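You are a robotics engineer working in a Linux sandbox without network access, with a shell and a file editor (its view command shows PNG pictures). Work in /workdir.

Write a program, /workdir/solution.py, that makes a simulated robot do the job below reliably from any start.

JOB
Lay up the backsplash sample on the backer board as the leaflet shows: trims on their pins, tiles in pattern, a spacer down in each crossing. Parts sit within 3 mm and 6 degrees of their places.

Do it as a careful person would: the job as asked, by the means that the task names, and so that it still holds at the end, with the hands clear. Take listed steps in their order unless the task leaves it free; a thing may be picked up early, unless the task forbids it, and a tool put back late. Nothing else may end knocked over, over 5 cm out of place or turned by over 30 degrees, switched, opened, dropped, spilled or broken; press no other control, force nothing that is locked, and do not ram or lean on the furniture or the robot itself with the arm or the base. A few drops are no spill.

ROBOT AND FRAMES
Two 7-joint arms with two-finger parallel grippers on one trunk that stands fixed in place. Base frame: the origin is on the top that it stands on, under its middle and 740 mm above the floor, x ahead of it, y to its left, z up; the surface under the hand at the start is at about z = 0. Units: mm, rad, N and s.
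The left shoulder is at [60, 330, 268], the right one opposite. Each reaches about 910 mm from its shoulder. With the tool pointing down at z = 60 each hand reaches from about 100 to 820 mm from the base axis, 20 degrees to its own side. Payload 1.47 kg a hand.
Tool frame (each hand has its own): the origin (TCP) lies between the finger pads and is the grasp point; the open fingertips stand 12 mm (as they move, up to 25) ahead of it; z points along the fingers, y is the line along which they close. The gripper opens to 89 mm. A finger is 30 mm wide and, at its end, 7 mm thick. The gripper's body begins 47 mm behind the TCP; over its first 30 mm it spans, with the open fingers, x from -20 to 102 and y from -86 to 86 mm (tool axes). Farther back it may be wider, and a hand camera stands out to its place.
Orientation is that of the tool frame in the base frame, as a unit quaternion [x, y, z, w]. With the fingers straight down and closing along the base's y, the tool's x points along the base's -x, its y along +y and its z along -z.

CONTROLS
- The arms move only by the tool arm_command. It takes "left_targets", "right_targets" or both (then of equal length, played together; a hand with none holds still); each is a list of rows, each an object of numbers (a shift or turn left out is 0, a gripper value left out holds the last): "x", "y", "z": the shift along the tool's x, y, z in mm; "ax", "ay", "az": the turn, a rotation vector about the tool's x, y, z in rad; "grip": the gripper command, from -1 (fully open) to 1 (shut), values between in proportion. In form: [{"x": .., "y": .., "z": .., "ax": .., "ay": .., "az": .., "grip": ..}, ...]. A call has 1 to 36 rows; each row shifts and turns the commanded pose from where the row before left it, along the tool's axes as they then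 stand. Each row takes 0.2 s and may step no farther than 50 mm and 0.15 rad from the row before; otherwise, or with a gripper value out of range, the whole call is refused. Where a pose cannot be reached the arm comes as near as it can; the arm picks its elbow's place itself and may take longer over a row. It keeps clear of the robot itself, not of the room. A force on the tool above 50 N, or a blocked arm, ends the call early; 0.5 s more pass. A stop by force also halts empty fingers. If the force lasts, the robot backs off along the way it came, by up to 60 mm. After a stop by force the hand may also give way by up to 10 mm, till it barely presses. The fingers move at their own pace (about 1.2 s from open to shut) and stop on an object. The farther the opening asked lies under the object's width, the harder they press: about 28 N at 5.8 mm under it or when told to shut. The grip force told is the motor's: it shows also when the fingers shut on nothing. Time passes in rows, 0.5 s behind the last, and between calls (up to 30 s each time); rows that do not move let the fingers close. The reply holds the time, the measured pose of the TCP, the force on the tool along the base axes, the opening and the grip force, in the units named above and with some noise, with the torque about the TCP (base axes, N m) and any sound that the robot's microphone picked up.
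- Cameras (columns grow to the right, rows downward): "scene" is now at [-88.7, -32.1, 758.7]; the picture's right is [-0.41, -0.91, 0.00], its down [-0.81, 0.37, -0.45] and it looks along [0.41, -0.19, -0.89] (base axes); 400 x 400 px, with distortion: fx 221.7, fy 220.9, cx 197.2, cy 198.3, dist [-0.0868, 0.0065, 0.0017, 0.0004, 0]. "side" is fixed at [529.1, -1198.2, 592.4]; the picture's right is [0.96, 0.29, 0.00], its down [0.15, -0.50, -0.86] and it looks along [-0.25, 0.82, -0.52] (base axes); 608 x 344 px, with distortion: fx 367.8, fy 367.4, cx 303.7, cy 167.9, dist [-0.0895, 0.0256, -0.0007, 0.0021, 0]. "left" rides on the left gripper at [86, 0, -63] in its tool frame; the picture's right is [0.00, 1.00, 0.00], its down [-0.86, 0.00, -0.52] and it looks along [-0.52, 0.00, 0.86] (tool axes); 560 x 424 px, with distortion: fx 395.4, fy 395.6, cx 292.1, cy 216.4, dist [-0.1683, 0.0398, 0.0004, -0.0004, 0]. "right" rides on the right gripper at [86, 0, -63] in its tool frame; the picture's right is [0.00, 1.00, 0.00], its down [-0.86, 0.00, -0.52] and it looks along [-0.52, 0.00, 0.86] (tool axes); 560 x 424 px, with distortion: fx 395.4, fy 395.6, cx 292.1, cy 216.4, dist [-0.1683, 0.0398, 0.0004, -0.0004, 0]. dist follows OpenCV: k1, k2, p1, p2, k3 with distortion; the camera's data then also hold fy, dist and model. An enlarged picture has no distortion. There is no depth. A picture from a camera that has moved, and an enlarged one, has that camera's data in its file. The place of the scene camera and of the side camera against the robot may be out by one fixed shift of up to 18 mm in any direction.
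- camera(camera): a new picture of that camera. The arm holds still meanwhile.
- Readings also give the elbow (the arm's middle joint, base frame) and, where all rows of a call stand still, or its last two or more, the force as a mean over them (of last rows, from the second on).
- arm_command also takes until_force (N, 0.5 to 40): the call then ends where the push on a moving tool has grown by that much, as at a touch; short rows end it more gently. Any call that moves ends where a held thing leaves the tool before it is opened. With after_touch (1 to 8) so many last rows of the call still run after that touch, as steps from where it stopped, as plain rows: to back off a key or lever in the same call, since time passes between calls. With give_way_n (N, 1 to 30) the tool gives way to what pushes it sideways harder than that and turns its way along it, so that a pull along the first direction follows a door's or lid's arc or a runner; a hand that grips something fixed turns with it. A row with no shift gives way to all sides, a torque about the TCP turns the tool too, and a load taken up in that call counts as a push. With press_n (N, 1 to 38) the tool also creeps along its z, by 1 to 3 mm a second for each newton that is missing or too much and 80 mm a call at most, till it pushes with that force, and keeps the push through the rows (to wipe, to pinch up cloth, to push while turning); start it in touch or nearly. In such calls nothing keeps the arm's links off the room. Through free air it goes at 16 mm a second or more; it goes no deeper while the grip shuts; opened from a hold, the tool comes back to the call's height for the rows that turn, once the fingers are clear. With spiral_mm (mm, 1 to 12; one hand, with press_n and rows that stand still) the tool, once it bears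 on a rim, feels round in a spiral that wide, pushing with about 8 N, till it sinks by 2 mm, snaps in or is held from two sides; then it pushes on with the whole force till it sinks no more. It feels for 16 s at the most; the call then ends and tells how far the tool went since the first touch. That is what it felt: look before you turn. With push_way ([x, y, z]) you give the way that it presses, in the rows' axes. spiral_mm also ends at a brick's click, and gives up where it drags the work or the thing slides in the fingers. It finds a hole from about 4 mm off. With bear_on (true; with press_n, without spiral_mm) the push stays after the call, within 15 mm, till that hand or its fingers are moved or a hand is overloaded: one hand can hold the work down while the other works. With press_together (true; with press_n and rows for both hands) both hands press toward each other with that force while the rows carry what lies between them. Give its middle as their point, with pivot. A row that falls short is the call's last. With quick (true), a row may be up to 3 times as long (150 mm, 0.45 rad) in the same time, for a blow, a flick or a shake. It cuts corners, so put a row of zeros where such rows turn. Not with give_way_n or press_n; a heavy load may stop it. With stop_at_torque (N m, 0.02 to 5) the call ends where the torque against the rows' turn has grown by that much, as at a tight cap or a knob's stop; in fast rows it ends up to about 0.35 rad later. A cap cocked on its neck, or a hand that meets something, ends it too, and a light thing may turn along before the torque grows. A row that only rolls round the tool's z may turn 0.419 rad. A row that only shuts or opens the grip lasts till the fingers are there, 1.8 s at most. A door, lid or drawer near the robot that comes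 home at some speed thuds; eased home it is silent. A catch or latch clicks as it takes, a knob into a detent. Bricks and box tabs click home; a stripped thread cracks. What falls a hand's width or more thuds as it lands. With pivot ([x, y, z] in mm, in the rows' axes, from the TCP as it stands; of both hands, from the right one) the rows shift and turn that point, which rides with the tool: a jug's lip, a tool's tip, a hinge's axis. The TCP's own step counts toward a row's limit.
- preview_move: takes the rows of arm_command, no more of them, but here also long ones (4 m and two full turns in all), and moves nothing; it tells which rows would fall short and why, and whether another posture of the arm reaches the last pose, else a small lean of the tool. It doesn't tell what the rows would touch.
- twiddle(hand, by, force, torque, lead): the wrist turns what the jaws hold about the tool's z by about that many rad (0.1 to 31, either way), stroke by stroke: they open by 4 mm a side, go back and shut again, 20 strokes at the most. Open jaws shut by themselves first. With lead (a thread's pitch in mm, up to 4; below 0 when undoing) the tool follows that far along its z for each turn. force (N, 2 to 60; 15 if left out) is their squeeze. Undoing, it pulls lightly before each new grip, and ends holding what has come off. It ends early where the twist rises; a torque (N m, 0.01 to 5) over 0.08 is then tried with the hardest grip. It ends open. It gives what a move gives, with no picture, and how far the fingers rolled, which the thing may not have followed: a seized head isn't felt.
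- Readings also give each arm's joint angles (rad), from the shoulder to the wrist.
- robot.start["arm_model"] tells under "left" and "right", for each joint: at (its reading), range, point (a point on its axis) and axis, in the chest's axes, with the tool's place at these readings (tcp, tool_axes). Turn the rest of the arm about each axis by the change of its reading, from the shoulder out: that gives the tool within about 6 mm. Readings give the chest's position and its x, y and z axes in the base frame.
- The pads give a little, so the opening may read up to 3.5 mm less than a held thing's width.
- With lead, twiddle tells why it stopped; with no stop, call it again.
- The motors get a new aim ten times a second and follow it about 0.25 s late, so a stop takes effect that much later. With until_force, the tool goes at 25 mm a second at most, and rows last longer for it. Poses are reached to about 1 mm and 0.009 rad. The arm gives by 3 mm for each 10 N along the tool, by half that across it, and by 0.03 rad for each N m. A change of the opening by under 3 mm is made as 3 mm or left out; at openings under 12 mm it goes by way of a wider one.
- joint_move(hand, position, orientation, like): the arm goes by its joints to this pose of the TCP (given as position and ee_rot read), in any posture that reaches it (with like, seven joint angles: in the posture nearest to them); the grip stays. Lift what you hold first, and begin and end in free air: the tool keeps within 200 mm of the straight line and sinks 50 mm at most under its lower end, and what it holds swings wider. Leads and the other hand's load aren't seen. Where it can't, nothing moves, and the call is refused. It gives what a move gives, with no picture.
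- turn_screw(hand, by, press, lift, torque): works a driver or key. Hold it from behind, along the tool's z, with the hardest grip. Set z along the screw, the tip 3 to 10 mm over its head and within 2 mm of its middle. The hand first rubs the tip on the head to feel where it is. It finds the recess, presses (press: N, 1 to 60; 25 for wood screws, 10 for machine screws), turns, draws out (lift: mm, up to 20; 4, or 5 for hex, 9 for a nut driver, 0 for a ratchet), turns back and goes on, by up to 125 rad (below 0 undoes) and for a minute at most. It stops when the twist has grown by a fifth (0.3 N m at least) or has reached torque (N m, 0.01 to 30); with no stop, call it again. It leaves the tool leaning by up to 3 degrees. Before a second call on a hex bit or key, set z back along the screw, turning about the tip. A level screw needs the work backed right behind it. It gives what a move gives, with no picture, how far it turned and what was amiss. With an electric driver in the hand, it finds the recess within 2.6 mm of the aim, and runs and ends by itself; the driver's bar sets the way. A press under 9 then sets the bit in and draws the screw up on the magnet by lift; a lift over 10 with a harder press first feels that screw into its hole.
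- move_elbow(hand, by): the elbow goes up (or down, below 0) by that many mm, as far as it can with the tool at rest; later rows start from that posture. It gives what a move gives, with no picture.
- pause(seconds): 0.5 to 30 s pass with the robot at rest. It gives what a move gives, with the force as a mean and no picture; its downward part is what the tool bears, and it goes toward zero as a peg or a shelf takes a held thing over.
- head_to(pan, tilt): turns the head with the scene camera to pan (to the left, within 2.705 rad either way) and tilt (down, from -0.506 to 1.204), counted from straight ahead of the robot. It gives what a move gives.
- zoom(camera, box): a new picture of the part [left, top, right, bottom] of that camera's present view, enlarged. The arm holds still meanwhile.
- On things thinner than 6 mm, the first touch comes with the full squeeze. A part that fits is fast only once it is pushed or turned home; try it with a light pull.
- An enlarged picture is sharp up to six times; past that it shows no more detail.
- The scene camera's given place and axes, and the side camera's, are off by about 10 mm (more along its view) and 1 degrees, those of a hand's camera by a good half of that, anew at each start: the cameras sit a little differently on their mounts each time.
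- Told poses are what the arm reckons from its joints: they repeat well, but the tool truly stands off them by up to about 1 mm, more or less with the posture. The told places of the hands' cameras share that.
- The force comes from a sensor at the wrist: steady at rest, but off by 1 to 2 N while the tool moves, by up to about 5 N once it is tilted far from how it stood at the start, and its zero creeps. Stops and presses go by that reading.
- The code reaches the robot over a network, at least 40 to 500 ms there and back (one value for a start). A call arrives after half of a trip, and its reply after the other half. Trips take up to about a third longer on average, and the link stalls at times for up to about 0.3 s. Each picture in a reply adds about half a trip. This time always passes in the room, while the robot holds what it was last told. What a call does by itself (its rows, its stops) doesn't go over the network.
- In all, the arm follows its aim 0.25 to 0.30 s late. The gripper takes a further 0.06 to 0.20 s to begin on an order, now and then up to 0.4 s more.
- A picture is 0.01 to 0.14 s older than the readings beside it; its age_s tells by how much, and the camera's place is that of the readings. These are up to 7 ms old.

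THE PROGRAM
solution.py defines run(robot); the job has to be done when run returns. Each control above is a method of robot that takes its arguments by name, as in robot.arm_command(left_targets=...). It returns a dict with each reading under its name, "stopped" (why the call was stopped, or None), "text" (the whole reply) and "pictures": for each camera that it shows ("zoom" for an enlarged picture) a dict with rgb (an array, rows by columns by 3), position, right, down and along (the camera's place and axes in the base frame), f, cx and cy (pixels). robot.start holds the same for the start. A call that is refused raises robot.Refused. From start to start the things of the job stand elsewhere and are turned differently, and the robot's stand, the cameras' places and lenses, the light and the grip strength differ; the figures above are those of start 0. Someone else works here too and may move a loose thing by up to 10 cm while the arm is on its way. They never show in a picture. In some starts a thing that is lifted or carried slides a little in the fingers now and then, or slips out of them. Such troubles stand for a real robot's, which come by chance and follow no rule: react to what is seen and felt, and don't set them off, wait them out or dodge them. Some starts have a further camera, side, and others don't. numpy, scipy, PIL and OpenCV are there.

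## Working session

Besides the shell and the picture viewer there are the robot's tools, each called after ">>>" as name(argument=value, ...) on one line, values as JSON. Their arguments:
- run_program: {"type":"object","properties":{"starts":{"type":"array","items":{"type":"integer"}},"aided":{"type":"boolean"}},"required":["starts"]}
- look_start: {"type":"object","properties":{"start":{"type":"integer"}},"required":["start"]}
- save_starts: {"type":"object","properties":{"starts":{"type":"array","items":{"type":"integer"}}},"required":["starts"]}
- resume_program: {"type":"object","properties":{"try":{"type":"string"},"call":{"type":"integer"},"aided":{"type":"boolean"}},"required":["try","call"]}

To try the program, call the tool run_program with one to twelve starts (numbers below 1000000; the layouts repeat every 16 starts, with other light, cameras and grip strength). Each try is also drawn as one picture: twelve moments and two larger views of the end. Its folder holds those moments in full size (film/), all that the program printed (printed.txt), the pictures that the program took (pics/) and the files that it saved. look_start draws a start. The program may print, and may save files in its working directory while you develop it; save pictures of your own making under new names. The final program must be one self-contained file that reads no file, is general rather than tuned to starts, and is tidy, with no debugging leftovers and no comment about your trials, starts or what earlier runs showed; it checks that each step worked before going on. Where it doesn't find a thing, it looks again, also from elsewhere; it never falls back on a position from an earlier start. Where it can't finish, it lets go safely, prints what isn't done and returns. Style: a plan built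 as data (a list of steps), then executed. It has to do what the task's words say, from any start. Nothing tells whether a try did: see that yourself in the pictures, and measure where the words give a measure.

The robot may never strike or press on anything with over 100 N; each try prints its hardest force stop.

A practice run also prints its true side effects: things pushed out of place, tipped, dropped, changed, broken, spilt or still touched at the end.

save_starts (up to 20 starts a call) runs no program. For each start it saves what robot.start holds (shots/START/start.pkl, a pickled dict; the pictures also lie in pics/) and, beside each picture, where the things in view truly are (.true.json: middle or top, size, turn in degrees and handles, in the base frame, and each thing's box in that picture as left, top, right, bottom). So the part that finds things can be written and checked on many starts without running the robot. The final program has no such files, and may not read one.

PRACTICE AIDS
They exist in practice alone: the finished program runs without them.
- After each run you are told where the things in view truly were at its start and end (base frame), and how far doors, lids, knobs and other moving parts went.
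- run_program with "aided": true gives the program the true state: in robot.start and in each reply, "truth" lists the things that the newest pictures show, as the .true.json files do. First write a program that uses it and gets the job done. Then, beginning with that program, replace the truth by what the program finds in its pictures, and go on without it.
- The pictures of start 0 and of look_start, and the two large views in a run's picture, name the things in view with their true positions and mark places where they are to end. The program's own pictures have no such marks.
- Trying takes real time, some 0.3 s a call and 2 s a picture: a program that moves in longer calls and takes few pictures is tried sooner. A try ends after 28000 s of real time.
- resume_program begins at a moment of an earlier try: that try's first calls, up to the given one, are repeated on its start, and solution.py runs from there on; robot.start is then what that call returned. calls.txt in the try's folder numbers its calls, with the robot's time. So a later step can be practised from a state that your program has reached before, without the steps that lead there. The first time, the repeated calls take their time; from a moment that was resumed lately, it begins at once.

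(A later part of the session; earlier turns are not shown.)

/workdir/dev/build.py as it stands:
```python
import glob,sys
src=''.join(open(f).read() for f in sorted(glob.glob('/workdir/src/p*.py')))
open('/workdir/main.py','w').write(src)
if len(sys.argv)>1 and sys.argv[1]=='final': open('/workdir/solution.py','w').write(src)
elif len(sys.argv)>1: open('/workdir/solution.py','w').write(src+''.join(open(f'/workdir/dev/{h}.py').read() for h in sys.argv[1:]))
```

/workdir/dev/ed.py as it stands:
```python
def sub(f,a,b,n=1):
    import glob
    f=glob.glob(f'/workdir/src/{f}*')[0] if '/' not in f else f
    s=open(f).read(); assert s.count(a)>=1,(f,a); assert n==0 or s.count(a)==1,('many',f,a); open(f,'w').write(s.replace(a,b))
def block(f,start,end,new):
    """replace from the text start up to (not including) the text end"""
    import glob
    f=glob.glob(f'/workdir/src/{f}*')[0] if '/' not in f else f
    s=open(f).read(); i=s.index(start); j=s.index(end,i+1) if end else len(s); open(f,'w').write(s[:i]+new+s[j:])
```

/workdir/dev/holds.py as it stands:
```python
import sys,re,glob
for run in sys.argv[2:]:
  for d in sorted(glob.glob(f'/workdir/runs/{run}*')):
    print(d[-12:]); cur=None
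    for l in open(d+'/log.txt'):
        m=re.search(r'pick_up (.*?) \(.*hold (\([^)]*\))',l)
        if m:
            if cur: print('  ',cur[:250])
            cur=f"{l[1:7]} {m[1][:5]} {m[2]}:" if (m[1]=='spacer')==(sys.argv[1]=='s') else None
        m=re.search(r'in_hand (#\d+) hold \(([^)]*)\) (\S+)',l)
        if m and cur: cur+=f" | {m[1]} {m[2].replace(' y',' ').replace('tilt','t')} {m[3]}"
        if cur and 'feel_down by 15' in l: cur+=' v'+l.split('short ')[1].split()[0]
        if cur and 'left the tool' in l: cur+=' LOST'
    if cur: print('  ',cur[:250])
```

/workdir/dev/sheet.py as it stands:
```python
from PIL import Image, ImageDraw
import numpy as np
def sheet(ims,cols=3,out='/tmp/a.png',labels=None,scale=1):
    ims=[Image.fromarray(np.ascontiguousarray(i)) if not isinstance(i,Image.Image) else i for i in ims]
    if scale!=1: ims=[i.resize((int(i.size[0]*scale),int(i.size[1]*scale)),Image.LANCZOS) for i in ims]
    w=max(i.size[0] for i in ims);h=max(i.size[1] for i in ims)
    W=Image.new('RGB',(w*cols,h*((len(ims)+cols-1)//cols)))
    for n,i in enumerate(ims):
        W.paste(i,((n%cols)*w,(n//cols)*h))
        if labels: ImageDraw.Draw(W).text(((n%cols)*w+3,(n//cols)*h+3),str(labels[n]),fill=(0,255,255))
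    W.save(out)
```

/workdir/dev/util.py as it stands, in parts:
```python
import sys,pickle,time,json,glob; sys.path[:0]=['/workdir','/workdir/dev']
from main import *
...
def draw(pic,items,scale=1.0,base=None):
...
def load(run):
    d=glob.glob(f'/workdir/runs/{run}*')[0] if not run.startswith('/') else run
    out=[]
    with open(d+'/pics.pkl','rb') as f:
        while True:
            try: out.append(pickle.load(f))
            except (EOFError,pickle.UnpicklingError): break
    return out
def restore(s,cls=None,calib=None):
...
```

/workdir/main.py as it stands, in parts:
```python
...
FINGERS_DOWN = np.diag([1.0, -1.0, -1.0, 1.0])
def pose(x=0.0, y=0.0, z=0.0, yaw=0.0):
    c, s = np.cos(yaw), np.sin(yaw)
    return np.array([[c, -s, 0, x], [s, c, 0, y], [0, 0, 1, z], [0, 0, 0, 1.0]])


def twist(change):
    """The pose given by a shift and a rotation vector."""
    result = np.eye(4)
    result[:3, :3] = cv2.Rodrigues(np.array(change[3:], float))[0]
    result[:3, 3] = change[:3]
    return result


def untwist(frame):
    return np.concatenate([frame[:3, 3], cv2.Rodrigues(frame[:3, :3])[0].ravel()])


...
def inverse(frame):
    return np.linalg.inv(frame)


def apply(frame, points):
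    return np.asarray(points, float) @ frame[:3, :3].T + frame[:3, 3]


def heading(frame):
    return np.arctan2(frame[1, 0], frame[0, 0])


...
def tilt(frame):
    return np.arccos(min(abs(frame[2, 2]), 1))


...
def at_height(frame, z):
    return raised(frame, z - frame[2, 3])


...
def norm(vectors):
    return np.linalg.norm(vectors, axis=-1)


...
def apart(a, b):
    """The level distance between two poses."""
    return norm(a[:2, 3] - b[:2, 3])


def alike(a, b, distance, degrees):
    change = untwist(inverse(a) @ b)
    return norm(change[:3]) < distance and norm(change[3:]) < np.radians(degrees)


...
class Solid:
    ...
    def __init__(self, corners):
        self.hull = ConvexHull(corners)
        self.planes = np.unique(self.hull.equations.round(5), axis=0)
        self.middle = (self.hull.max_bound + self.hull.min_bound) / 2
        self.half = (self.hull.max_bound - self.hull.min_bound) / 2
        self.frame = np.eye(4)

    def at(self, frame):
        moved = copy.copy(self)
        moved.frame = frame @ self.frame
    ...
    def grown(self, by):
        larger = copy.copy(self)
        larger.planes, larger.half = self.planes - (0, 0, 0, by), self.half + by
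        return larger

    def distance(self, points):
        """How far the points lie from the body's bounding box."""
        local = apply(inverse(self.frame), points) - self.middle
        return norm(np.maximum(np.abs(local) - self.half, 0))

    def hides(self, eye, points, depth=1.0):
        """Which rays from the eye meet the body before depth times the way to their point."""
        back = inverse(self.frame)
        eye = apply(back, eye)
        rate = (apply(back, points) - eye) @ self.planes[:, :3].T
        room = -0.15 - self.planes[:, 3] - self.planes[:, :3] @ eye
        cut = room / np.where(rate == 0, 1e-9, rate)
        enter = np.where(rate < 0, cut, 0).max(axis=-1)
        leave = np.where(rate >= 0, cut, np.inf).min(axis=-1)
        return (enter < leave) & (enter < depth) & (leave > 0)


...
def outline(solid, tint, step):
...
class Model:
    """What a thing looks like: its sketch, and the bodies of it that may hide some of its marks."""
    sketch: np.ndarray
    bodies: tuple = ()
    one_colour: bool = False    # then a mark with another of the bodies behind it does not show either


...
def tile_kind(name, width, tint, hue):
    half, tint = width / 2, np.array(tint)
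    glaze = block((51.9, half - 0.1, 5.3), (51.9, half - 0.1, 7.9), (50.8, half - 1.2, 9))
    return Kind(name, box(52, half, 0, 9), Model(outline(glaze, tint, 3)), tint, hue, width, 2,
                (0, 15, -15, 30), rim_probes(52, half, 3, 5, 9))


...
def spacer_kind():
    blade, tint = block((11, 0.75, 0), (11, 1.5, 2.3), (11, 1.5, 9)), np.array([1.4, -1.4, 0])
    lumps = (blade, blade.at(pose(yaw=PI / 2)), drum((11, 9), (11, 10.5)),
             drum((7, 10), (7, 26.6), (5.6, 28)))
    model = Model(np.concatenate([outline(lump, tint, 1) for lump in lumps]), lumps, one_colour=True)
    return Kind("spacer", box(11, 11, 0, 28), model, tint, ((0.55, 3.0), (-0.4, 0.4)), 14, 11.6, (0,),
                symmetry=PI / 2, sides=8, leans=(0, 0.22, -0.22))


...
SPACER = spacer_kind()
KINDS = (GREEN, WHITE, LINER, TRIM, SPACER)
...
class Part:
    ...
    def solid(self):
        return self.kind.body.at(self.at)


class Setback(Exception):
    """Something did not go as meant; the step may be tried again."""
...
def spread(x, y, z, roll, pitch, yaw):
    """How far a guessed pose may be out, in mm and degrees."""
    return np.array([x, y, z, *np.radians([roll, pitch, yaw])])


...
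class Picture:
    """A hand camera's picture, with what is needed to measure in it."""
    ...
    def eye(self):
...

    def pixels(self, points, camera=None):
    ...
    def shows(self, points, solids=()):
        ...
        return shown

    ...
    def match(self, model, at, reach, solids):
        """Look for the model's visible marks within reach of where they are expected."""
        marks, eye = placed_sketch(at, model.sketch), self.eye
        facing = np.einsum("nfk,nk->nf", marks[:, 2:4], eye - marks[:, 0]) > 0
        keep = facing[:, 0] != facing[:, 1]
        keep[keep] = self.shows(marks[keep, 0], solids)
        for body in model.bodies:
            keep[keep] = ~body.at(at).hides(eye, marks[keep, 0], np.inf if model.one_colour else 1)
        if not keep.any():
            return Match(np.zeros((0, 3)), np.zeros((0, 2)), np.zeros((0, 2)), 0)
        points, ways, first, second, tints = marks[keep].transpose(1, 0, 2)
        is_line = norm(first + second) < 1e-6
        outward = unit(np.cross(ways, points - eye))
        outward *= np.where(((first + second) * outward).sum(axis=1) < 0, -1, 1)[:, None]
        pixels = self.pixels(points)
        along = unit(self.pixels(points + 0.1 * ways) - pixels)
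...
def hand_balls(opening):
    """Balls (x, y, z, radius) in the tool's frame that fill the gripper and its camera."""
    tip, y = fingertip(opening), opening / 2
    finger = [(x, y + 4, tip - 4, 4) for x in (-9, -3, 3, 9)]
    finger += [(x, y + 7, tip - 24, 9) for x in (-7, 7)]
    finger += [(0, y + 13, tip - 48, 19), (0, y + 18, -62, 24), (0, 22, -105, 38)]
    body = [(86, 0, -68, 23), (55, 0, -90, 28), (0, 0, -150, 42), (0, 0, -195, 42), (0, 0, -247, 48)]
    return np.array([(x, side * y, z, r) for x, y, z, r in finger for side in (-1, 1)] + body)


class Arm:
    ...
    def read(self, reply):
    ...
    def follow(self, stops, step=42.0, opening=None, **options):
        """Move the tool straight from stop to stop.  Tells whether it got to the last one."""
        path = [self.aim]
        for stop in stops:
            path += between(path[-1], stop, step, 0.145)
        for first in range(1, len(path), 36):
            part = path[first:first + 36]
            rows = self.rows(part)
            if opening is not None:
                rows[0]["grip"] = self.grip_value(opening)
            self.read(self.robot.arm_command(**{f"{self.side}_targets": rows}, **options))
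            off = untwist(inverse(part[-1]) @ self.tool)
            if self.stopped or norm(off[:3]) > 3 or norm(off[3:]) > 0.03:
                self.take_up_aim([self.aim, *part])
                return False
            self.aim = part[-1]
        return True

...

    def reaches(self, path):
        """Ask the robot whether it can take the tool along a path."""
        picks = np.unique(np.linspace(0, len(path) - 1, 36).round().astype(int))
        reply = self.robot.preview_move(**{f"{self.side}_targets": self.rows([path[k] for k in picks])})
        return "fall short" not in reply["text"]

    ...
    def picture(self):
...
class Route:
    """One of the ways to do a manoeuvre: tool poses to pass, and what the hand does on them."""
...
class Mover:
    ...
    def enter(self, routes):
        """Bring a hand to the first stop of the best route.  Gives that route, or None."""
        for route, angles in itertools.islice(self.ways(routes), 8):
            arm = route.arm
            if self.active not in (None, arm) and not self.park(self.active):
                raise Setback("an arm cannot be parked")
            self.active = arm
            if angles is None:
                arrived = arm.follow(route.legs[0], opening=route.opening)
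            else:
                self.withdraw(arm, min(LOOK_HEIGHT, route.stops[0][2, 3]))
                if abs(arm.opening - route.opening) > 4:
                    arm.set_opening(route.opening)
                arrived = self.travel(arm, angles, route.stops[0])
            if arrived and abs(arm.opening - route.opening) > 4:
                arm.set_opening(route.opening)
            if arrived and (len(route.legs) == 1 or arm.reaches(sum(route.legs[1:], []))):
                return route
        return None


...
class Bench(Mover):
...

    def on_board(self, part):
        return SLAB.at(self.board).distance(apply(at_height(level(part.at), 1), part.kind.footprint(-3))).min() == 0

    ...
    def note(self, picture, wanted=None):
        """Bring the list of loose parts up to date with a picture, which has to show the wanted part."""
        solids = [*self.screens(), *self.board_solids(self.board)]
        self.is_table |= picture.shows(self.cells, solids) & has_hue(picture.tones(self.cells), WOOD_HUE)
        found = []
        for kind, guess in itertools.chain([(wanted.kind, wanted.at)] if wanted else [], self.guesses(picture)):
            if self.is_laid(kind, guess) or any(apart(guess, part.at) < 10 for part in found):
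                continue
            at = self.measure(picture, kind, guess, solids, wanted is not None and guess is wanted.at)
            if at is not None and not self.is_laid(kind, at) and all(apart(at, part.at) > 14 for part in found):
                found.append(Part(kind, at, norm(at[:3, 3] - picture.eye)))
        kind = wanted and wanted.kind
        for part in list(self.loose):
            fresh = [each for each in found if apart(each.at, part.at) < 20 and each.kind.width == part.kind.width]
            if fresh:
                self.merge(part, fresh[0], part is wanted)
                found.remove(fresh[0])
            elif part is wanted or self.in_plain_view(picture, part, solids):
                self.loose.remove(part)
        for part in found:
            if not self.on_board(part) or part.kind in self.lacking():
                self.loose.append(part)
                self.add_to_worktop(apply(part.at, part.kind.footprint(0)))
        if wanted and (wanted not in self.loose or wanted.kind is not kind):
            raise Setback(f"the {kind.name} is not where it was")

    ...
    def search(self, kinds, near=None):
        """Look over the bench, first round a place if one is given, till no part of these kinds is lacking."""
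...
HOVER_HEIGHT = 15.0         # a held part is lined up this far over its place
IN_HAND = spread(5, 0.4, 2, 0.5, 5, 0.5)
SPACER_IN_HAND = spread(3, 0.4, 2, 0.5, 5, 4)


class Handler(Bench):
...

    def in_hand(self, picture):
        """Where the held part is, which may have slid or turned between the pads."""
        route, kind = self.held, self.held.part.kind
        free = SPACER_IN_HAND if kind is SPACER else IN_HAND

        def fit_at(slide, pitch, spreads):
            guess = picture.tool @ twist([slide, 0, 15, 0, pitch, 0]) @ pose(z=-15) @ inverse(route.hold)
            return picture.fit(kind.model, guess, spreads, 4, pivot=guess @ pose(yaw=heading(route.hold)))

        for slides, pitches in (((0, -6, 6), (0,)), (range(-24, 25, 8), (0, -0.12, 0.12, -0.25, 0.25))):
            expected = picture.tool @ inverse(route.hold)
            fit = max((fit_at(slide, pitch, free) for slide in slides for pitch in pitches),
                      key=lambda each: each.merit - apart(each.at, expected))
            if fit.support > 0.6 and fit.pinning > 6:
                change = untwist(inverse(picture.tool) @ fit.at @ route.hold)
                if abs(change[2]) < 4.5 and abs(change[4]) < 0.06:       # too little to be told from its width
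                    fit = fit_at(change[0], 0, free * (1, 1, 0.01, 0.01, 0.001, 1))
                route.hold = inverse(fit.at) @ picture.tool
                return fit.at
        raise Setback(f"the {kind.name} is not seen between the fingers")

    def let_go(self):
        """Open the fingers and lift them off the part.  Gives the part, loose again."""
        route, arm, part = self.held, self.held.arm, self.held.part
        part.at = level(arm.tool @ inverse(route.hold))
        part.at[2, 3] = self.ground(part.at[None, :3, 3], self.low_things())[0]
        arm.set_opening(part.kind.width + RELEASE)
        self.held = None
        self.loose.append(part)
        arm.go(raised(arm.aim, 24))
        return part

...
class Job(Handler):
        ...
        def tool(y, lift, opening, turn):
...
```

View /tmp/v.png

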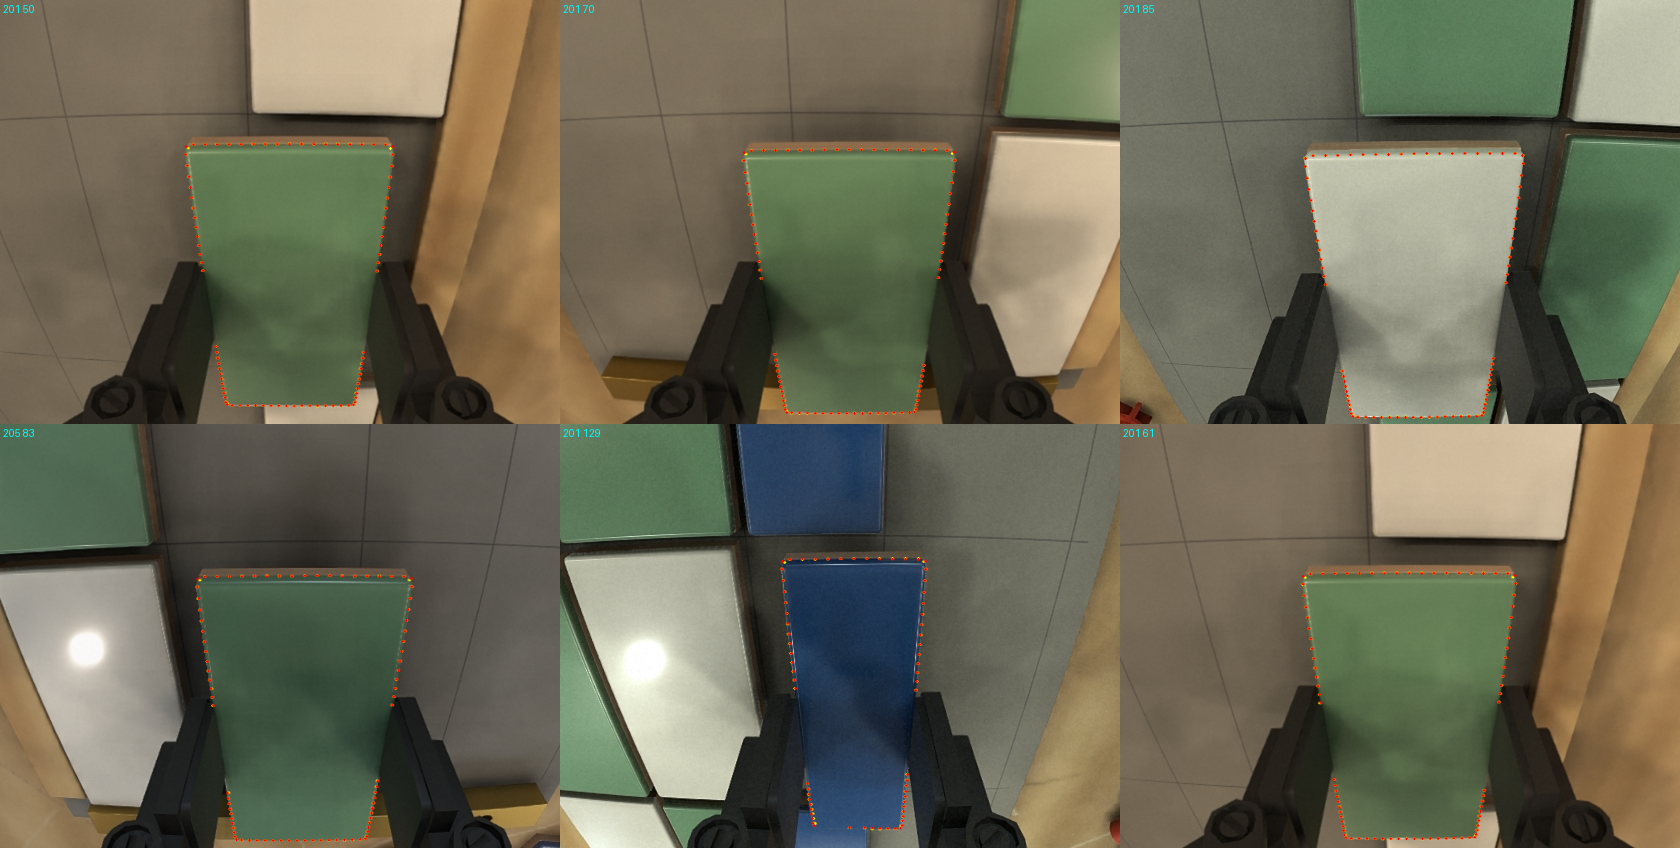

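```bash
cd /workdir; for a in "201 282 293" "201 371 384" "201 334 345" "201 469 481" "201 688 703"; do set -- $a; V=1 W=150 dev/L 012_start$1 $2 $3 | grep -v "note\|picture\|fit_board\|enter"; echo; done
```

```text
[ 282.2 c187] . arm_c l 2 (302.4,39.1,53.8 y-79.6) w 62.1 F [0.1, 0.4, 0.1] 
[ 285.4 c189] . arm_c l 10 (302.8,39.0,25.5 y-79.6) w 62.1 F [0.2, 0.1, 0.4] {'until_force': 5} 
[ 285.4 c189] feel_down by 28.0 short 0.0
[ 286.7 c190] . arm_c l 1 (302.7,39.0,25.7 y-79.6) w 49.9 F [0.8, 0.4, 0.2] 
[ 286.7 c190] pick_up green tile (303.0,39.4,0.0 y100.5) hold (0.0,0.0,25.5 y180.0) w 49.9 TRUE [303.0, 41.0, 5.0] y-80.0 t0
[ 291.7 c191] . arm_c l 20 (257.0,-291.8,52.9 y-89.2) w 49.9 F [-0.1, 0.3, -0.5] 
[ 291.7 c192] in_hand #50 hold (1.6,0.9,25.5 y-180.0) 40/84 pin16
[ 291.7 c192] line_up goal (256.5,-290.8,37.8 y-89.9) from (257.0,-291.8,52.9 y-89.2)
[ 293.0 c193] . arm_c l 1 (256.7,-290.4,50.2 y-89.8) w 49.9 F [0.2, 0.4, -0.6] 

[ 373.3 c262] . arm_c l 10 (450.4,-3.0,25.7 y-98.5) w 62.1 F [0.1, 0.4, 0.2] {'until_force': 5} 
[ 373.3 c262] feel_down by 28.0 short 0.2
[ 375.5 c263] . arm_c l 1 (450.3,-2.9,25.7 y-98.4) w 49.9 F [0.5, -0.2, 0.2] 
[ 375.5 c263] pick_up green tile (450.1,-2.1,0.0 y81.7) hold (0.0,0.0,25.5 y180.0) w 49.9 TRUE [450.0, 0.0, 5.0] y-98.0 t0
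[ 379.2 c264] . arm_c l 15 (306.9,-183.6,53.2 y-89.6) w 49.9 F [-0.1, 0.2, -0.8] 
[ 379.2 c265] in_hand #70 hold (-0.2,-0.5,25.5 y179.8) 46/85 pin17
[ 379.2 c265] line_up goal (308.3,-183.8,37.1 y-90.3) from (306.9,-183.6,53.2 y-89.6)
[ 380.6 c266] . arm_c l 1 (308.9,-187.0,49.5 y-90.2) w 49.9 F [0.0, 0.2, -0.7] 
[ 381.6 c267] . arm_c l 1 (307.6,-186.1,49.0 y-90.2) w 49.9 F [0.1, -0.1, -0.8] 
[ 383.4 c268] . arm_c l 6 (307.8,-186.6,38.4 y-90.2) w 49.9 F [0.0, -0.3, 0.6] {'until_force': 4} STOP stopped in row 6 (left hand): the force on the 
[ 383.4 c268] feel_down by 15.0 short 4.3

[ 337.0 c229] . arm_c l 10 (257.8,-289.8,37.3 y-91.8) w 62.1 F [0.3, 0.0, 0.1] {'until_force': 5} 
[ 337.0 c229] feel_down by 28.0 short -0.2
[ 338.4 c230] . arm_c l 1 (257.8,-289.8,37.7 y-91.8) w 49.9 F [0.2, -0.4, 0.3] 
[ 338.4 c230] pick_up green tile (257.8,-289.7,12.0 y88.6) hold (0.0,0.0,25.5 y180.0) w 49.9 TRUE [258.0, -288.0, 17.0] y-92.0 t0
[ 340.5 c231] . arm_c l 6 (257.7,-291.6,52.6 y-89.5) w 49.9 F [-0.1, 0.2, -0.8] 
[ 340.5 c232] in_hand #61 hold (0.2,-0.4,25.5 y179.8) 83/85 pin35
[ 340.5 c232] line_up goal (257.5,-292.0,37.7 y-90.1) from (257.7,-291.6,52.6 y-89.5)
[ 341.8 c233] . arm_c l 1 (257.5,-292.5,50.6 y-90.0) w 49.9 F [-0.2, 0.0, -0.9] 
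[ 343.8 c234] . arm_c l 6 (257.9,-292.0,37.7 y-90.0) w 49.9 F [0.3, 0.3, 1.5] {'until_force': 4} STOP stopped in row 6 (left hand): the force on the t
[ 343.8 c234] feel_down by 15.0 short 3.0
[ 344.7 c235] . arm_c l 1 (257.7,-291.6,38.0 y-90.0) w 49.9 F [0.3, 0.2, -0.8] 

[ 471.9 c336] . arm_c r 10 (215.7,-567.2,26.6 y-76.9) w 62.1 F [0.7, 0.0, -0.1] {'until_force': 5} 
[ 471.9 c336] feel_down by 28.0 short 1.1
[ 473.8 c337] . arm_c r 1 (215.8,-567.5,26.7 y-76.9) w 49.9 F [0.2, 1.4, 4.0] 
[ 473.8 c337] pick_up white tile (215.9,-567.9,0.0 y103.0) hold (0.0,0.0,25.5 y180.0) w 49.9 TRUE [215.0, -567.0, 5.0] y-77.0 t0
[ 478.2 c338] . arm_c r 18 (307.2,-291.2,53.2 y-89.0) w 49.9 F [0.4, -0.2, -1.0] 
[ 478.2 c339] in_hand #85 hold (1.4,0.6,25.5 y179.6) 39/84 pin17
[ 478.2 c339] line_up goal (308.1,-289.5,37.5 y-90.0) from (307.2,-291.2,53.2 y-89.0)
[ 479.6 c340] . arm_c r 1 (308.8,-289.1,49.9 y-89.8) w 49.9 F [0.5, -0.1, -0.9] 
[ 480.6 c341] . arm_c r 1 (307.9,-290.1,50.6 y-89.8) w 49.9 F [0.6, -0.1, -1.0] 

[ 690.0 c514] . arm_c r 10 (12.0,-497.3,27.8 y96.2) w 46.4 F [0.8, -0.3, 0.0] {'until_force': 5} 
[ 690.0 c514] feel_down by 28.0 short 0.6
[ 692.0 c515] . arm_c r 1 (12.1,-497.2,27.9 y96.2) w 33.9 F [1.4, -0.4, 1.0] 
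[ 692.0 c515] pick_up blue liner (12.2,-496.8,0.0 y96.4) hold (0.0,0.0,27.2 y0.0) w 33.9 TRUE [12.0, -495.0, 5.0] y-84.0 t0
[ 698.5 c516] . arm_c r 29 (354.1,-290.4,54.4 y90.6) w 33.9 F [0.7, -0.1, -0.8] 
[ 698.5 c517] in_hand #129 hold (-2.6,-0.6,27.2 y0.8) 33/70 pin10
[ 698.5 c517] line_up goal (354.0,-292.9,38.9 y90.9) from (354.1,-290.4,54.4 y90.6)
[ 699.9 c518] . arm_c r 1 (354.0,-293.0,50.9 y90.6) w 33.9 F [0.9, -0.4, -0.5] 
[ 701.8 c519] . arm_c r 6 (355.4,-292.8,46.5 y90.6) w 18.0 F [2.2, -0.2, 5.1] {'until_force': 4} STOP stopped in row 5 (right hand): the force on the 
[ 701.8 c519] feel_down by 15.0 short 10.6
[ 702.9 c520] . arm_c r 2 (354.2,-293.2,53.3 y90.6) w 27.3 F [0.6, -0.4, -0.3] 
[ 702.9 c521] SETBACK the blue liner is not seen between the fingers
```

```bash
cd /workdir; python3 dev/holds.py s 012_start20 2>&1 | sed -e 's/space//' -e 's/(0.0,0.0,/(/' | cut -c1-230
```

```text
012_start200
    923.8  (37.1 y45.0): | #158 -0.4,-0.4,37.1 45.1 45/46 v4.8
    951.5  (37.1 y135.0): | #162 0.5,-0.3,37.1 134.6 43/46 v4.3
    983.8  (37.1 y45.0): | #166 -0.2,-0.1,37.1 44.8 44/44 v3.4
   1009.1  (37.1 y90.0): | #170 0.5,0.8,37.1 90.3 41/41 v3.1
   1038.2  (37.1 y0.0): | #174 0.7,-0.2,37.1 -0.9 28/42 v2.9
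   1069.6  (0.0,5.6,38.9 y90.0 tilt0.0,12.6): | #178 -1.4,4.8,39.2 104.3 t0.0,12.6 51/56 | #179 -1.6,5.6,39.9 105.0 t0.0,12.6 50/58 v2.2
012_start201
   1198.7  (37.1 y45.0): | #218 0.1,0.1,37.1 44.1 43/43 v2.7
   1224.3  (37.1 y0.0): | #222 0.6,0.2,37.1 15.2 41/43 | #223 7.6,2.2,40.1 16.8 t0.3,7.1 35/45 | #224 7.9,2.2,39.9 17.0 t0.3,7.1 37/46 v2.3
   1254.4  (37.1 y0.0): | #228 0.1,-0.2,37.1 -0.1 43/44 v4.3
   1280.2  (37.1 y-90.0): | #232 -0.6,-1.1,37.6 -90.0 t0.2,3.6 39/44 | #233 -0.7,-1.4,37.6 -89.9 t0.2,3.6 37/44 v3.5
   1306.0  (37.1 y0.0): | #237 -7.3,0.5,27.9 -0.3 36/46
   1601.0  (37.1 y0.0): | #280 -7.4,-0.1,27.8 -0.5 35/47
   1782.7  (37.1 y45.0): | #309 1.0,-0.3,37.1 30.4 46/48 | #310 0.9,0.1,37.1 30.7 43/44 v2.9
012_start202
   1052.9  (37.1 y45.0): | #141 -0.2,4.1,37.7 45.6 t-1.6,3.9 52/59 | #142 -0.3,3.9,37.7 44.6 t-1.6,3.9 55/57 v3.6
   1084.5  (37.1 y90.0): | #146 -1.4,-0.5,37.1 91.4 37/54 v11.0 | #147 -3.0,1.8,36.9 86.5 t-0.8,3.9 55/63 | #148 -2.9,1.2,37.0 86.9 t-0.8,3.9 58/70 v12.1 | #149 -2.9,1.1,37.0 87.2 t-0.8,3.9 55/70 v12.5 | #150 -3.1,1.7,37.0 86.7 t-
   1134.3  (37.1 y-135.0): | #154 -3.6,-1.3,38.1 -135.2 t0.5,3.6 57/57 | #155 -3.8,-1.2,38.1 -135.1 t0.5,3.6 56/57 v3.2
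   1168.4  (37.1 y0.0): | #159 0.1,0.6,37.1 -0.0 31/44 v3.3
   1200.4  (37.1 y0.0): | #163 0.9,-0.7,37.1 9.1 21/44 | #164 -0.7,-0.3,37.1 3.0 40/46 | #165 -0.4,0.0,37.1 3.7 33/45 v4.2
   1587.0  (-3.9,-3.9,38.9 y-135.0 tilt0.0,12.6): | #226 -3.8,-2.7,39.0 -136.5 t0.0,12.6 49/52 v3.3
012_start203
    704.7  (37.1 y0.0): | #131 -0.1,-0.1,37.1 -0.9 40/42 v12.3 | #132 0.7,-0.2,37.1 -0.2 40/43 v4.1
    729.7  (37.1 y0.0): | #136 1.5,0.2,37.3 -0.8 t0.1,3.5 43/46 | #137 1.1,0.5,37.3 -0.7 t0.1,3.5 43/44 v4.2
    754.5  (37.1 y90.0): | #141 -0.6,0.8,37.1 90.5 43/44 v3.8
    773.0  (37.1 y45.0): | #145 -0.8,0.2,37.1 46.0 47/47 v3.6
    794.5  (37.1 y90.0): | #149 -0.5,-0.2,37.1 90.5 45/45 v3.3
    817.5  (37.1 y0.0): | #153 0.1,1.1,35.2 -0.4 t-0.3,4.8 48/61 | #154 0.6,1.1,35.4 -0.5 t-0.3,4.8 48/59 v14.0 | #155 0.9,1.2,35.7 -1.5 t-0.3,4.8 34/49 v13.5 | #156 -2.2,1.7,33.8 -4.6 t-0.1,1.1 31/44 | #157 -2.1,0.7,35.2 -2.5 t0.
    914.6  (37.1 y0.0): | #177 0.6,1.3,35.4 -0.9 t-0.4,4.9 40/59 | #178 0.9,0.9,35.8 -2.1 t-0.4,4.9 30/47 v14.2 | #179 1.1,1.0,36.0 -2.7 t-0.4,4.9 33/47 v13.5 | #180 -3.8,1.7,31.1 -2.9 t-0.5,3.7 39/58 | #181 -7.4,2.2,29.1 -3.6 t-0
    967.3  (37.1 y0.0): | #187 -0.5,1.2,34.3 -1.1 t-0.4,4.2 47/58 | #188 -6.1,2.1,28.7 -3.1 t-0.6,-1.7 39/55
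   1009.2  (37.1 y-90.0): | #194 0.0,-0.3,37.1 -91.4 35/42 v2.7
012_start204
   1545.6  (37.1 y45.0): | #181 -0.7,-1.3,37.1 45.3 47/49 v4.1
   1570.1  (37.1 y45.0): | #185 -1.0,-1.2,37.1 44.5 44/49 v11.4 | #186 -0.4,-0.1,37.1 45.1 44/47 v3.7
   1603.7  (37.1 y0.0): | #190 -0.9,-0.4,37.1 -3.1 30/43 | #191 -0.5,-0.2,37.1 -2.2 28/41 v4.7
   1641.1  (37.1 y0.0): | #195 0.1,-0.2,37.1 -0.8 31/44 v3.3
   1664.5  (37.1 y0.0): | #199 -4.1,1.1,30.2 -4.1 t-0.7,4.8 43/57 | #200 -3.9,0.9,30.4 -3.7 t-0.7,4.8 38/54
012_start205
012_start206
    846.8  (37.1 y90.0): | #140 -2.0,2.2,38.0 88.6 t-1.2,4.6 51/56 | #141 -1.9,2.4,38.0 88.8 t-1.2,4.6 48/56 v11.7 | #142 -2.2,3.0,37.9 89.0 t-1.2,4.6 49/55 v10.9 | #143 -2.0,5.3,38.6 88.2 t-0.8,8.1 57/61 | #144 -2.5,5.4,38.8 88.1
    894.8  (37.1 y-135.0): | #149 0.2,1.1,37.1 -135.4 47/47 | #150 -0.4,1.2,37.1 -134.0 56/56 v4.6
    924.9  (37.1 y90.0): | #154 -0.5,-0.4,37.1 90.0 38/41 v4.3
    961.0  (37.1 y90.0): | #158 -0.1,0.9,37.7 89.9 t-0.1,3.9 44/46 | #159 -0.2,1.4,37.7 89.9 t-0.1,3.9 42/46 | #160 -0.3,1.2,37.7 89.9 t-0.1,3.9 45/46 v3.1
    987.7  (37.1 y45.0): | #164 -0.6,-1.0,37.1 45.6 43/48 v3.8
   1016.2  (37.1 y0.0): | #168 -1.2,-1.3,32.5 3.7 t0.3,4.6 39/55 | #169 -5.2,-1.7,27.5 4.3 t0.6,6.9 38/56
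   1069.6  (37.1 y0.0): | #177 -0.9,-1.3,32.5 3.8 t0.5,5.7 41/56 | #178 -7.8,-2.0,25.5 6.1 t0.3,3.3 37/55
012_start207
```

```bash
cd /workdir; cp -r src /tmp/src_before_ctx5; cat > /tmp/e1.py <<'E'
import sys; sys.path.insert(0,'/workdir/dev')
from ed import *
# backdrops
sub('p1','''        self.frame = np.eye(4)

    def at(self, frame):''','''        self.frame = np.eye(4)
        self.depth = 1.0        # it hides a point if it is met within this share of the way there

    def at(self, frame):''')
sub('p1','''    def distance(self, points):
''','''    def as_backdrop(self):
        """The body as one that also hides what is in front of it, by being of the same colour."""
        backdrop = copy.copy(self)
        backdrop.depth = np.inf
        return backdrop

    def distance(self, points):
''')
sub('p1','''    def hides(self, eye, points, depth=1.0):
        """Which rays from the eye meet the body before depth times the way to their point."""
''','''    def hides(self, eye, points):
''')
sub('p1','(enter < depth)','(enter < self.depth)')
sub('p1','''    one_colour: bool = False    # then a mark with another of the bodies behind it does not show either
''','')
sub('p2','''    model = Model(np.concatenate([outline(lump, tint, 1) for lump in lumps]), lumps, one_colour=True)
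''','''    model = Model(np.concatenate([outline(lump, tint, 1) for lump in lumps]), [lump.as_backdrop() for lump in lumps])
''')
sub('p3','.hides(eye, marks[keep, 0], np.inf if model.one_colour else 1)','.hides(eye, marks[keep, 0])')
# deeper tile grip
sub('p2','tint, hue, width, 2,\n','tint, hue, width, 0.6,\n')
# hand model
sub('p4','''    body = [(86, 0, -68, 23), (55, 0, -90, 28), (0, 0, -150, 42), (0, 0, -195, 42), (0, 0, -247, 48)]
''','''    body = [(86, 0, -68, 23), (84, 0, -80, 20), (55, 0, -90, 28), (-40, 0, -96, 24), (-40, 0, -114, 24),
            (0, -48, -172, 16), (0, 0, -150, 42), (0, 0, -195, 42), (0, 0, -247, 48)]
''')
sub('p4','''            off = untwist(inverse(part[-1]) @ self.tool)
            if self.stopped or norm(off[:3]) > 3 or norm(off[3:]) > 0.03:
''','''            if not self.stopped and not alike(part[-1], self.tool, 3, 1.7):      # it may still be on its way
                self.read(self.robot.pause(seconds=1))
            if self.stopped or not alike(part[-1], self.tool, 3, 1.7):
''')
sub('p4','''    def reaches(self, path):
        """Ask the robot whether it can take the tool along a path."""
        picks = np.unique(np.linspace(0, len(path) - 1, 36).round().astype(int))
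''','''    def reaches(self, legs):
        """Ask the robot whether it can take the tool along the legs of a route."""
        path, ends = sum(legs, []), np.cumsum([len(leg) for leg in legs]) - 1
        picks = np.union1d(ends, np.linspace(0, ends[-1], 37 - len(legs)).round().astype(int))
''')
sub('p5','arm.reaches(sum(route.legs[1:], []))','arm.reaches(route.legs[1:])')
block('p7','''    def in_hand(self, picture):''','''    def let_go(self):''','''    def in_hand(self, picture):
        """Where the held part is.  It counts as tipped between the pads only where that clearly shows."""
        route, kind = self.held, self.held.part.kind
        alike_behind = [solid.grown(2).as_backdrop() for solid in self.spacer_solids() if kind is SPACER]

        def worth(fit):
            return fit.support * (fit.pinning > 6) - apart(fit.at, picture.tool @ inverse(route.hold)) / 300

        def best_fit(slides, pitches, spreads):
            guesses = [picture.tool @ twist([slide, 0, 15, 0, pitch, 0]) @ pose(z=-15) @ inverse(route.hold)
                       for slide in slides for pitch in pitches]
            return max((picture.fit(kind.model, guess, spreads, 4, alike_behind, guess @ pose(yaw=heading(route.hold)))
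                        for guess in guesses), key=worth)

        slid = SPACER_SLID if kind is SPACER else SLID
        fit = best_fit((0, -6, 6), (0,), slid)
        if worth(fit) < 0.75:
            tipped = best_fit(range(-32, 33, 8), (0, -0.12, 0.12, -0.25, 0.25), np.maximum(slid, TIPPED))
            fit = tipped if worth(tipped) > worth(fit) + 0.2 else fit
        if worth(fit) < 0.5:
            raise Setback(f"the {kind.name} is not seen between the fingers")
        route.hold = inverse(fit.at) @ picture.tool
        return fit.at

''')
sub('p7','''IN_HAND = spread(5, 0.4, 2, 0.5, 5, 0.5)
SPACER_IN_HAND = spread(3, 0.4, 2, 0.5, 5, 4)
''','''SLID = spread(5, 0.4, 2, 0.5, 0.005, 0.5)               # how a part may have shifted between the pads
SPACER_SLID = spread(3, 0.4, 0.02, 0.005, 0.005, 4)
TIPPED = spread(0, 0, 2, 0.5, 5, 0)
''')
sub('p6','''    def on_board(self, part):''','''    def spacer_solids(self):
        laid = [SPACER.body.at(self.board @ at) for step, at in self.laid.items() if step.kind is SPACER]
        return laid + [part.solid for part in self.loose if part.kind is SPACER]

    def on_board(self, part):''')
sub('p7','''        self.loose.remove(part)
        self.held = route
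''','''        route.hold = inverse(part.at) @ at_height(grasp, arm.tool[2, 3])
        self.loose.remove(part)
        self.held = route
''')
E
python3 /tmp/e1.py; python3 dev/build.py
cat > dev/hand_eval.py <<'E'
import sys,re; sys.path.insert(0,'/workdir/dev')
from util import *
# replay in_hand on logged pictures, from the hold at pick-up
K={k.name:k for k in KINDS}
for d in sorted(sum((glob.glob(f'/workdir/runs/{r}*') for r in sys.argv[2:]),[])):
    pics={s['n']:s for s in load(d)}; print(d[-12:]); cur=None
    for l in open(d+'/log.txt'):
        m=re.search(r'pick_up (.*?) \(.*hold \(([^,]*),([^,]*),(\S*) y(\S*?)(?: tilt(\S*),(\S*))?\) w',l)
        if m:
            if cur: print('  ',cur[:230])
            kind=K[m[1]]; hold=pose(*map(float,m.group(2,3,4)),np.radians(float(m[5])))
            if m[6]: hold=hold@twist([0,0,0,*np.radians([float(m[6]),float(m[7])]),0])
            hold=hold0=hold@FINGERS_DOWN
            cur=f"{l[1:7]} {m[1][:5]}:" if (kind is SPACER)==(sys.argv[1]=='s') else None
        m=re.search(r'in_hand #(\d+)',l)
        if m and cur:
            b,pic=restore(pics[int(m[1])]); b.held=Route([],0,part=Part(kind,np.eye(4)),hold=hold)
            fits=[]; f0=Picture.fit
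            def f1(s,*a,**k): r=f0(s,*a,**k); fits.append(r); return r
            Picture.fit=f1
            try:
                at=b.in_hand(pic); f=[x for x in fits if x.at is at][0]; hold=b.held.hold
                c=untwist(inverse(pic.tool)@at@hold0)*(1,1,1,57.3,57.3,57.3); c[:3]=apply(inverse(pic.tool)@at,[0,0,0])-apply(inverse(hold0),[0,0,0])
                cur+=f" |#{m[1]} x{c[0]:.1f} y{c[1]:.1f} z{c[2]:.1f} p{c[4]:.0f} w{c[5]:.0f} {f.hits}/{f.match.in_view}"
            except Setback: cur+=f" |#{m[1]} NONE"
            Picture.fit=f0
        if cur and 'feel_down by 15' in l: cur+=' v'+l.split('short ')[1].split()[0]
    if cur: print('  ',cur[:230])
E
python3 dev/hand_eval.py s 012_start20[1-6]
```

```text
012_start201
   1198.7 space: |#218 x-0.1 y0.0 z-0.0 p0 w-1 43/43 v2.7
   1224.3 space: |#222 x-0.6 y-0.0 z0.0 p0 w15 41/43 |#223 x-0.6 y0.0 z0.0 p0 w16 40/43 |#224 x-0.9 y-0.2 z0.0 p0 w16 38/42 v2.3
   1254.4 space: |#228 x-0.1 y-0.2 z-0.0 p0 w-0 43/44 v4.3
   1280.2 space: |#232 x0.6 y-0.5 z-0.0 p0 w0 39/43 |#233 x0.3 y-0.6 z-0.0 p0 w1 36/43 v3.5
   1306.0 space: |#237 x0.1 y0.3 z-0.0 p0 w0 26/29
   1601.0 space: |#280 x0.0 y-0.1 z-0.0 p0 w-1 26/30
   1782.7 space: |#309 x-0.7 y-0.8 z-0.0 p0 w-15 46/48 |#310 x-0.8 y-0.4 z-0.0 p0 w-15 44/45 v2.9
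012_start202
   1052.9 space: |#141 x-0.0 y2.1 z-0.0 p0 w-1 47/60 |#142 x0.2 y2.4 z-0.0 p0 w-4 49/59 v3.6
   1084.5 space: |#146 x0.7 y1.2 z-0.3 p-0 w2 39/42 v11.0 |#147 x-0.1 y2.7 z-0.3 p-0 w-3 46/58 |#148 x0.8 y2.5 z-0.4 p-0 w-4 47/59 v12.1 |#149 x0.9 y2.6 z-0.4 p-0 w-3 49/59 v12.5 |#150 x0.2 y2.8 z-0.4 p-0 w-3 47/58 v4.0
   1134.3 space: |#154 x-0.5 y-1.6 z0.0 p0 w2 55/55 |#155 x-0.6 y-1.9 z0.0 p0 w3 53/54 v3.2
   1168.4 space: |#159 x-0.0 y0.5 z-0.0 p0 w0 31/31 v3.3
   1200.4 space: |#163 x0.5 y0.3 z-0.0 p0 w1 29/31 |#164 x0.8 y0.0 z-0.0 p0 w1 31/35 |#165 x0.5 y0.4 z-0.0 p0 w2 29/30 v4.2
   1587.0 space: |#226 x1.0 y-0.7 z-0.2 p-0 w-1 49/52 v3.3
012_start203
    704.7 space: |#131 x0.2 y-0.1 z-0.0 p0 w-1 41/42 v12.3 |#132 x-0.7 y-0.2 z-0.0 p0 w-0 40/43 v4.1
    729.7 space: |#136 x-0.1 y0.3 z-0.0 p0 w-1 39/43 |#137 x0.4 y0.4 z0.0 p0 w0 43/44 v4.2
    754.5 space: |#141 x-0.7 y0.6 z-0.0 p0 w0 43/44 v3.8
    773.0 space: |#145 x0.4 y0.7 z-0.0 p0 w1 47/47 v3.6
    794.5 space: |#149 x0.2 y0.6 z-0.0 p0 w0 45/45 v3.3
    817.5 space: |#153 x-0.1 y0.4 z-0.0 p0 w2 27/30 |#154 x-0.4 y0.4 z-0.0 p0 w2 27/31 v14.0 |#155 x-0.4 y0.8 z-0.0 p0 w-1 27/30 v13.5 |#156 x-0.2 y0.9 z-0.0 p0 w-3 24/28 |#157 x-0.3 y0.9 z-0.0 p0 w-2 23/29 |#158 x-0.6 y1.0 z-0.0 p0 
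    914.6 space: |#177 x-0.4 y0.7 z-0.0 p0 w0 26/30 |#178 x-0.1 y0.9 z-0.0 p0 w-4 21/27 v14.2 |#179 x-2.2 y0.4 z-0.0 p0 w-4 21/28 v13.5 |#180 x-0.4 y0.7 z-0.0 p0 w-2 24/27 |#181 x0.3 y0.8 z-0.0 p0 w-3 24/27
    967.3 space: |#187 x-0.6 y0.5 z-0.0 p0 w1 23/30 |#188 x-0.8 y0.8 z-0.0 p0 w-1 24/29
   1009.2 space: |#194 x-0.2 y0.0 z-0.0 p0 w-1 36/42 v2.7
012_start204
   1545.6 space: |#181 x1.5 y-0.5 z0.0 p-0 w0 47/49 v4.1
   1570.1 space: |#185 x1.6 y-0.1 z0.0 p-0 w-0 44/49 v11.4 |#186 x0.4 y0.2 z0.0 p0 w0 44/47 v3.7
   1603.7 space: |#190 x0.9 y-0.5 z-0.0 p0 w-3 30/30 |#191 x0.5 y-0.3 z-0.0 p0 w-2 29/29 v4.7
   1641.1 space: |#195 x-0.1 y-0.2 z-0.0 p0 w-1 29/29 v3.3
   1664.5 space: |#199 x0.2 y-0.1 z-0.0 p0 w-2 28/29 |#200 x0.6 y-0.2 z-0.0 p0 w-2 23/27
012_start205
012_start206
    846.8 space: |#140 x0.5 y1.6 z0.0 p0 w-3 50/55 |#141 x0.3 y1.6 z0.0 p0 w-3 46/55 v11.7 |#142 x-0.3 y1.9 z-0.0 p0 w-2 50/55 v10.9 |#143 x-0.1 y1.8 z0.0 p0 w-3 53/55 |#144 x0.2 y2.3 z0.0 p0 w-3 50/54 v9.8 |#145 x-0.2 y2.0 z0.0 p0 w
    894.8 space: |#149 x0.9 y-0.6 z0.0 p-0 w-0 47/47 |#150 x0.6 y-1.2 z0.0 p-0 w1 56/56 v4.6
    924.9 space: |#154 x0.5 y0.5 z0.0 p-0 w0 40/42 v4.3
    961.0 space: |#158 x1.1 y0.1 z-0.0 p0 w-0 43/44 |#159 x0.6 y0.2 z-0.0 p0 w-0 41/45 |#160 x0.8 y0.3 z-0.0 p0 w-0 44/45 v3.1
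    987.7 space: |#164 x1.2 y-0.2 z-0.0 p0 w1 43/48 v3.8
   1016.2 space: |#168 x-0.3 y-0.2 z-0.0 p0 w-1 25/30 |#169 x0.1 y-0.6 z-0.0 p0 w2 24/29
   1069.6 space: |#177 x-0.3 y-0.4 z-0.0 p0 w1 27/29 |#178 x0.1 y-0.6 z-0.0 p0 w4 22/28
```

```bash
cd /workdir; cat > /tmp/t2.py <<'E'
import sys; sys.path.insert(0,'/workdir/dev')
from util import *
ims=[];lab=[]
for run,ns,yaw in (('012_start202',(146,147,150),90),('012_start202',(141,),45),('012_start202',(154,),-135),('012_start206',(140,143),90),('012_start206',(154,),90)):
  L=load(run)
  for n in ns:
    s=[x for x in L if x['n']==n][0]; b,pic=restore(s)
    hold=pose(0,0,37.1,np.radians(yaw))@FINGERS_DOWN
    b.held=Route([],0,part=Part(SPACER,np.eye(4)),hold=hold)
    fits=[]; f0=Picture.fit
    def f1(s,*a,**k): r=f0(s,*a,**k); fits.append(r); return r
    Picture.fit=f1; at=b.in_hand(pic); Picture.fit=f0; f=[x for x in fits if x.at is at][0]
    im=draw(pic,[(f,(0,255,0))],3); c=(pic.pixels(apply(pic.tool,[0,0,25]))*3).astype(int)
    print(n,pic.arm.opening,untwist(pic.arm.mount))
    ims.append(im[c[1]-200:c[1]+160,c[0]-200:c[0]+200]);lab.append(f'{run[-3:]} {n}')
sheet(ims,cols=4,out='/tmp/v.png',labels=lab)
E
python3 /tmp/t2.py
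```

```text
146 14.1 [-7.76 -6.6   8.42  0.    0.01 -0.  ]
147 14.1 [-7.76 -6.6   8.42  0.    0.01 -0.  ]
150 14.1 [-7.76 -6.6   8.42  0.    0.01 -0.  ]
141 14.1 [-7.76 -6.6   8.42  0.    0.01 -0.  ]
154 14.1 [-7.76 -6.6   8.42  0.    0.01 -0.  ]
140 14.0 [ -6.65  -2.05 -11.28  -0.01  -0.    -0.01]
143 14.0 [ -6.65  -2.05 -11.28  -0.01  -0.    -0.01]
154 14.0 [ -6.65  -2.05 -11.28  -0.01  -0.    -0.01]
```

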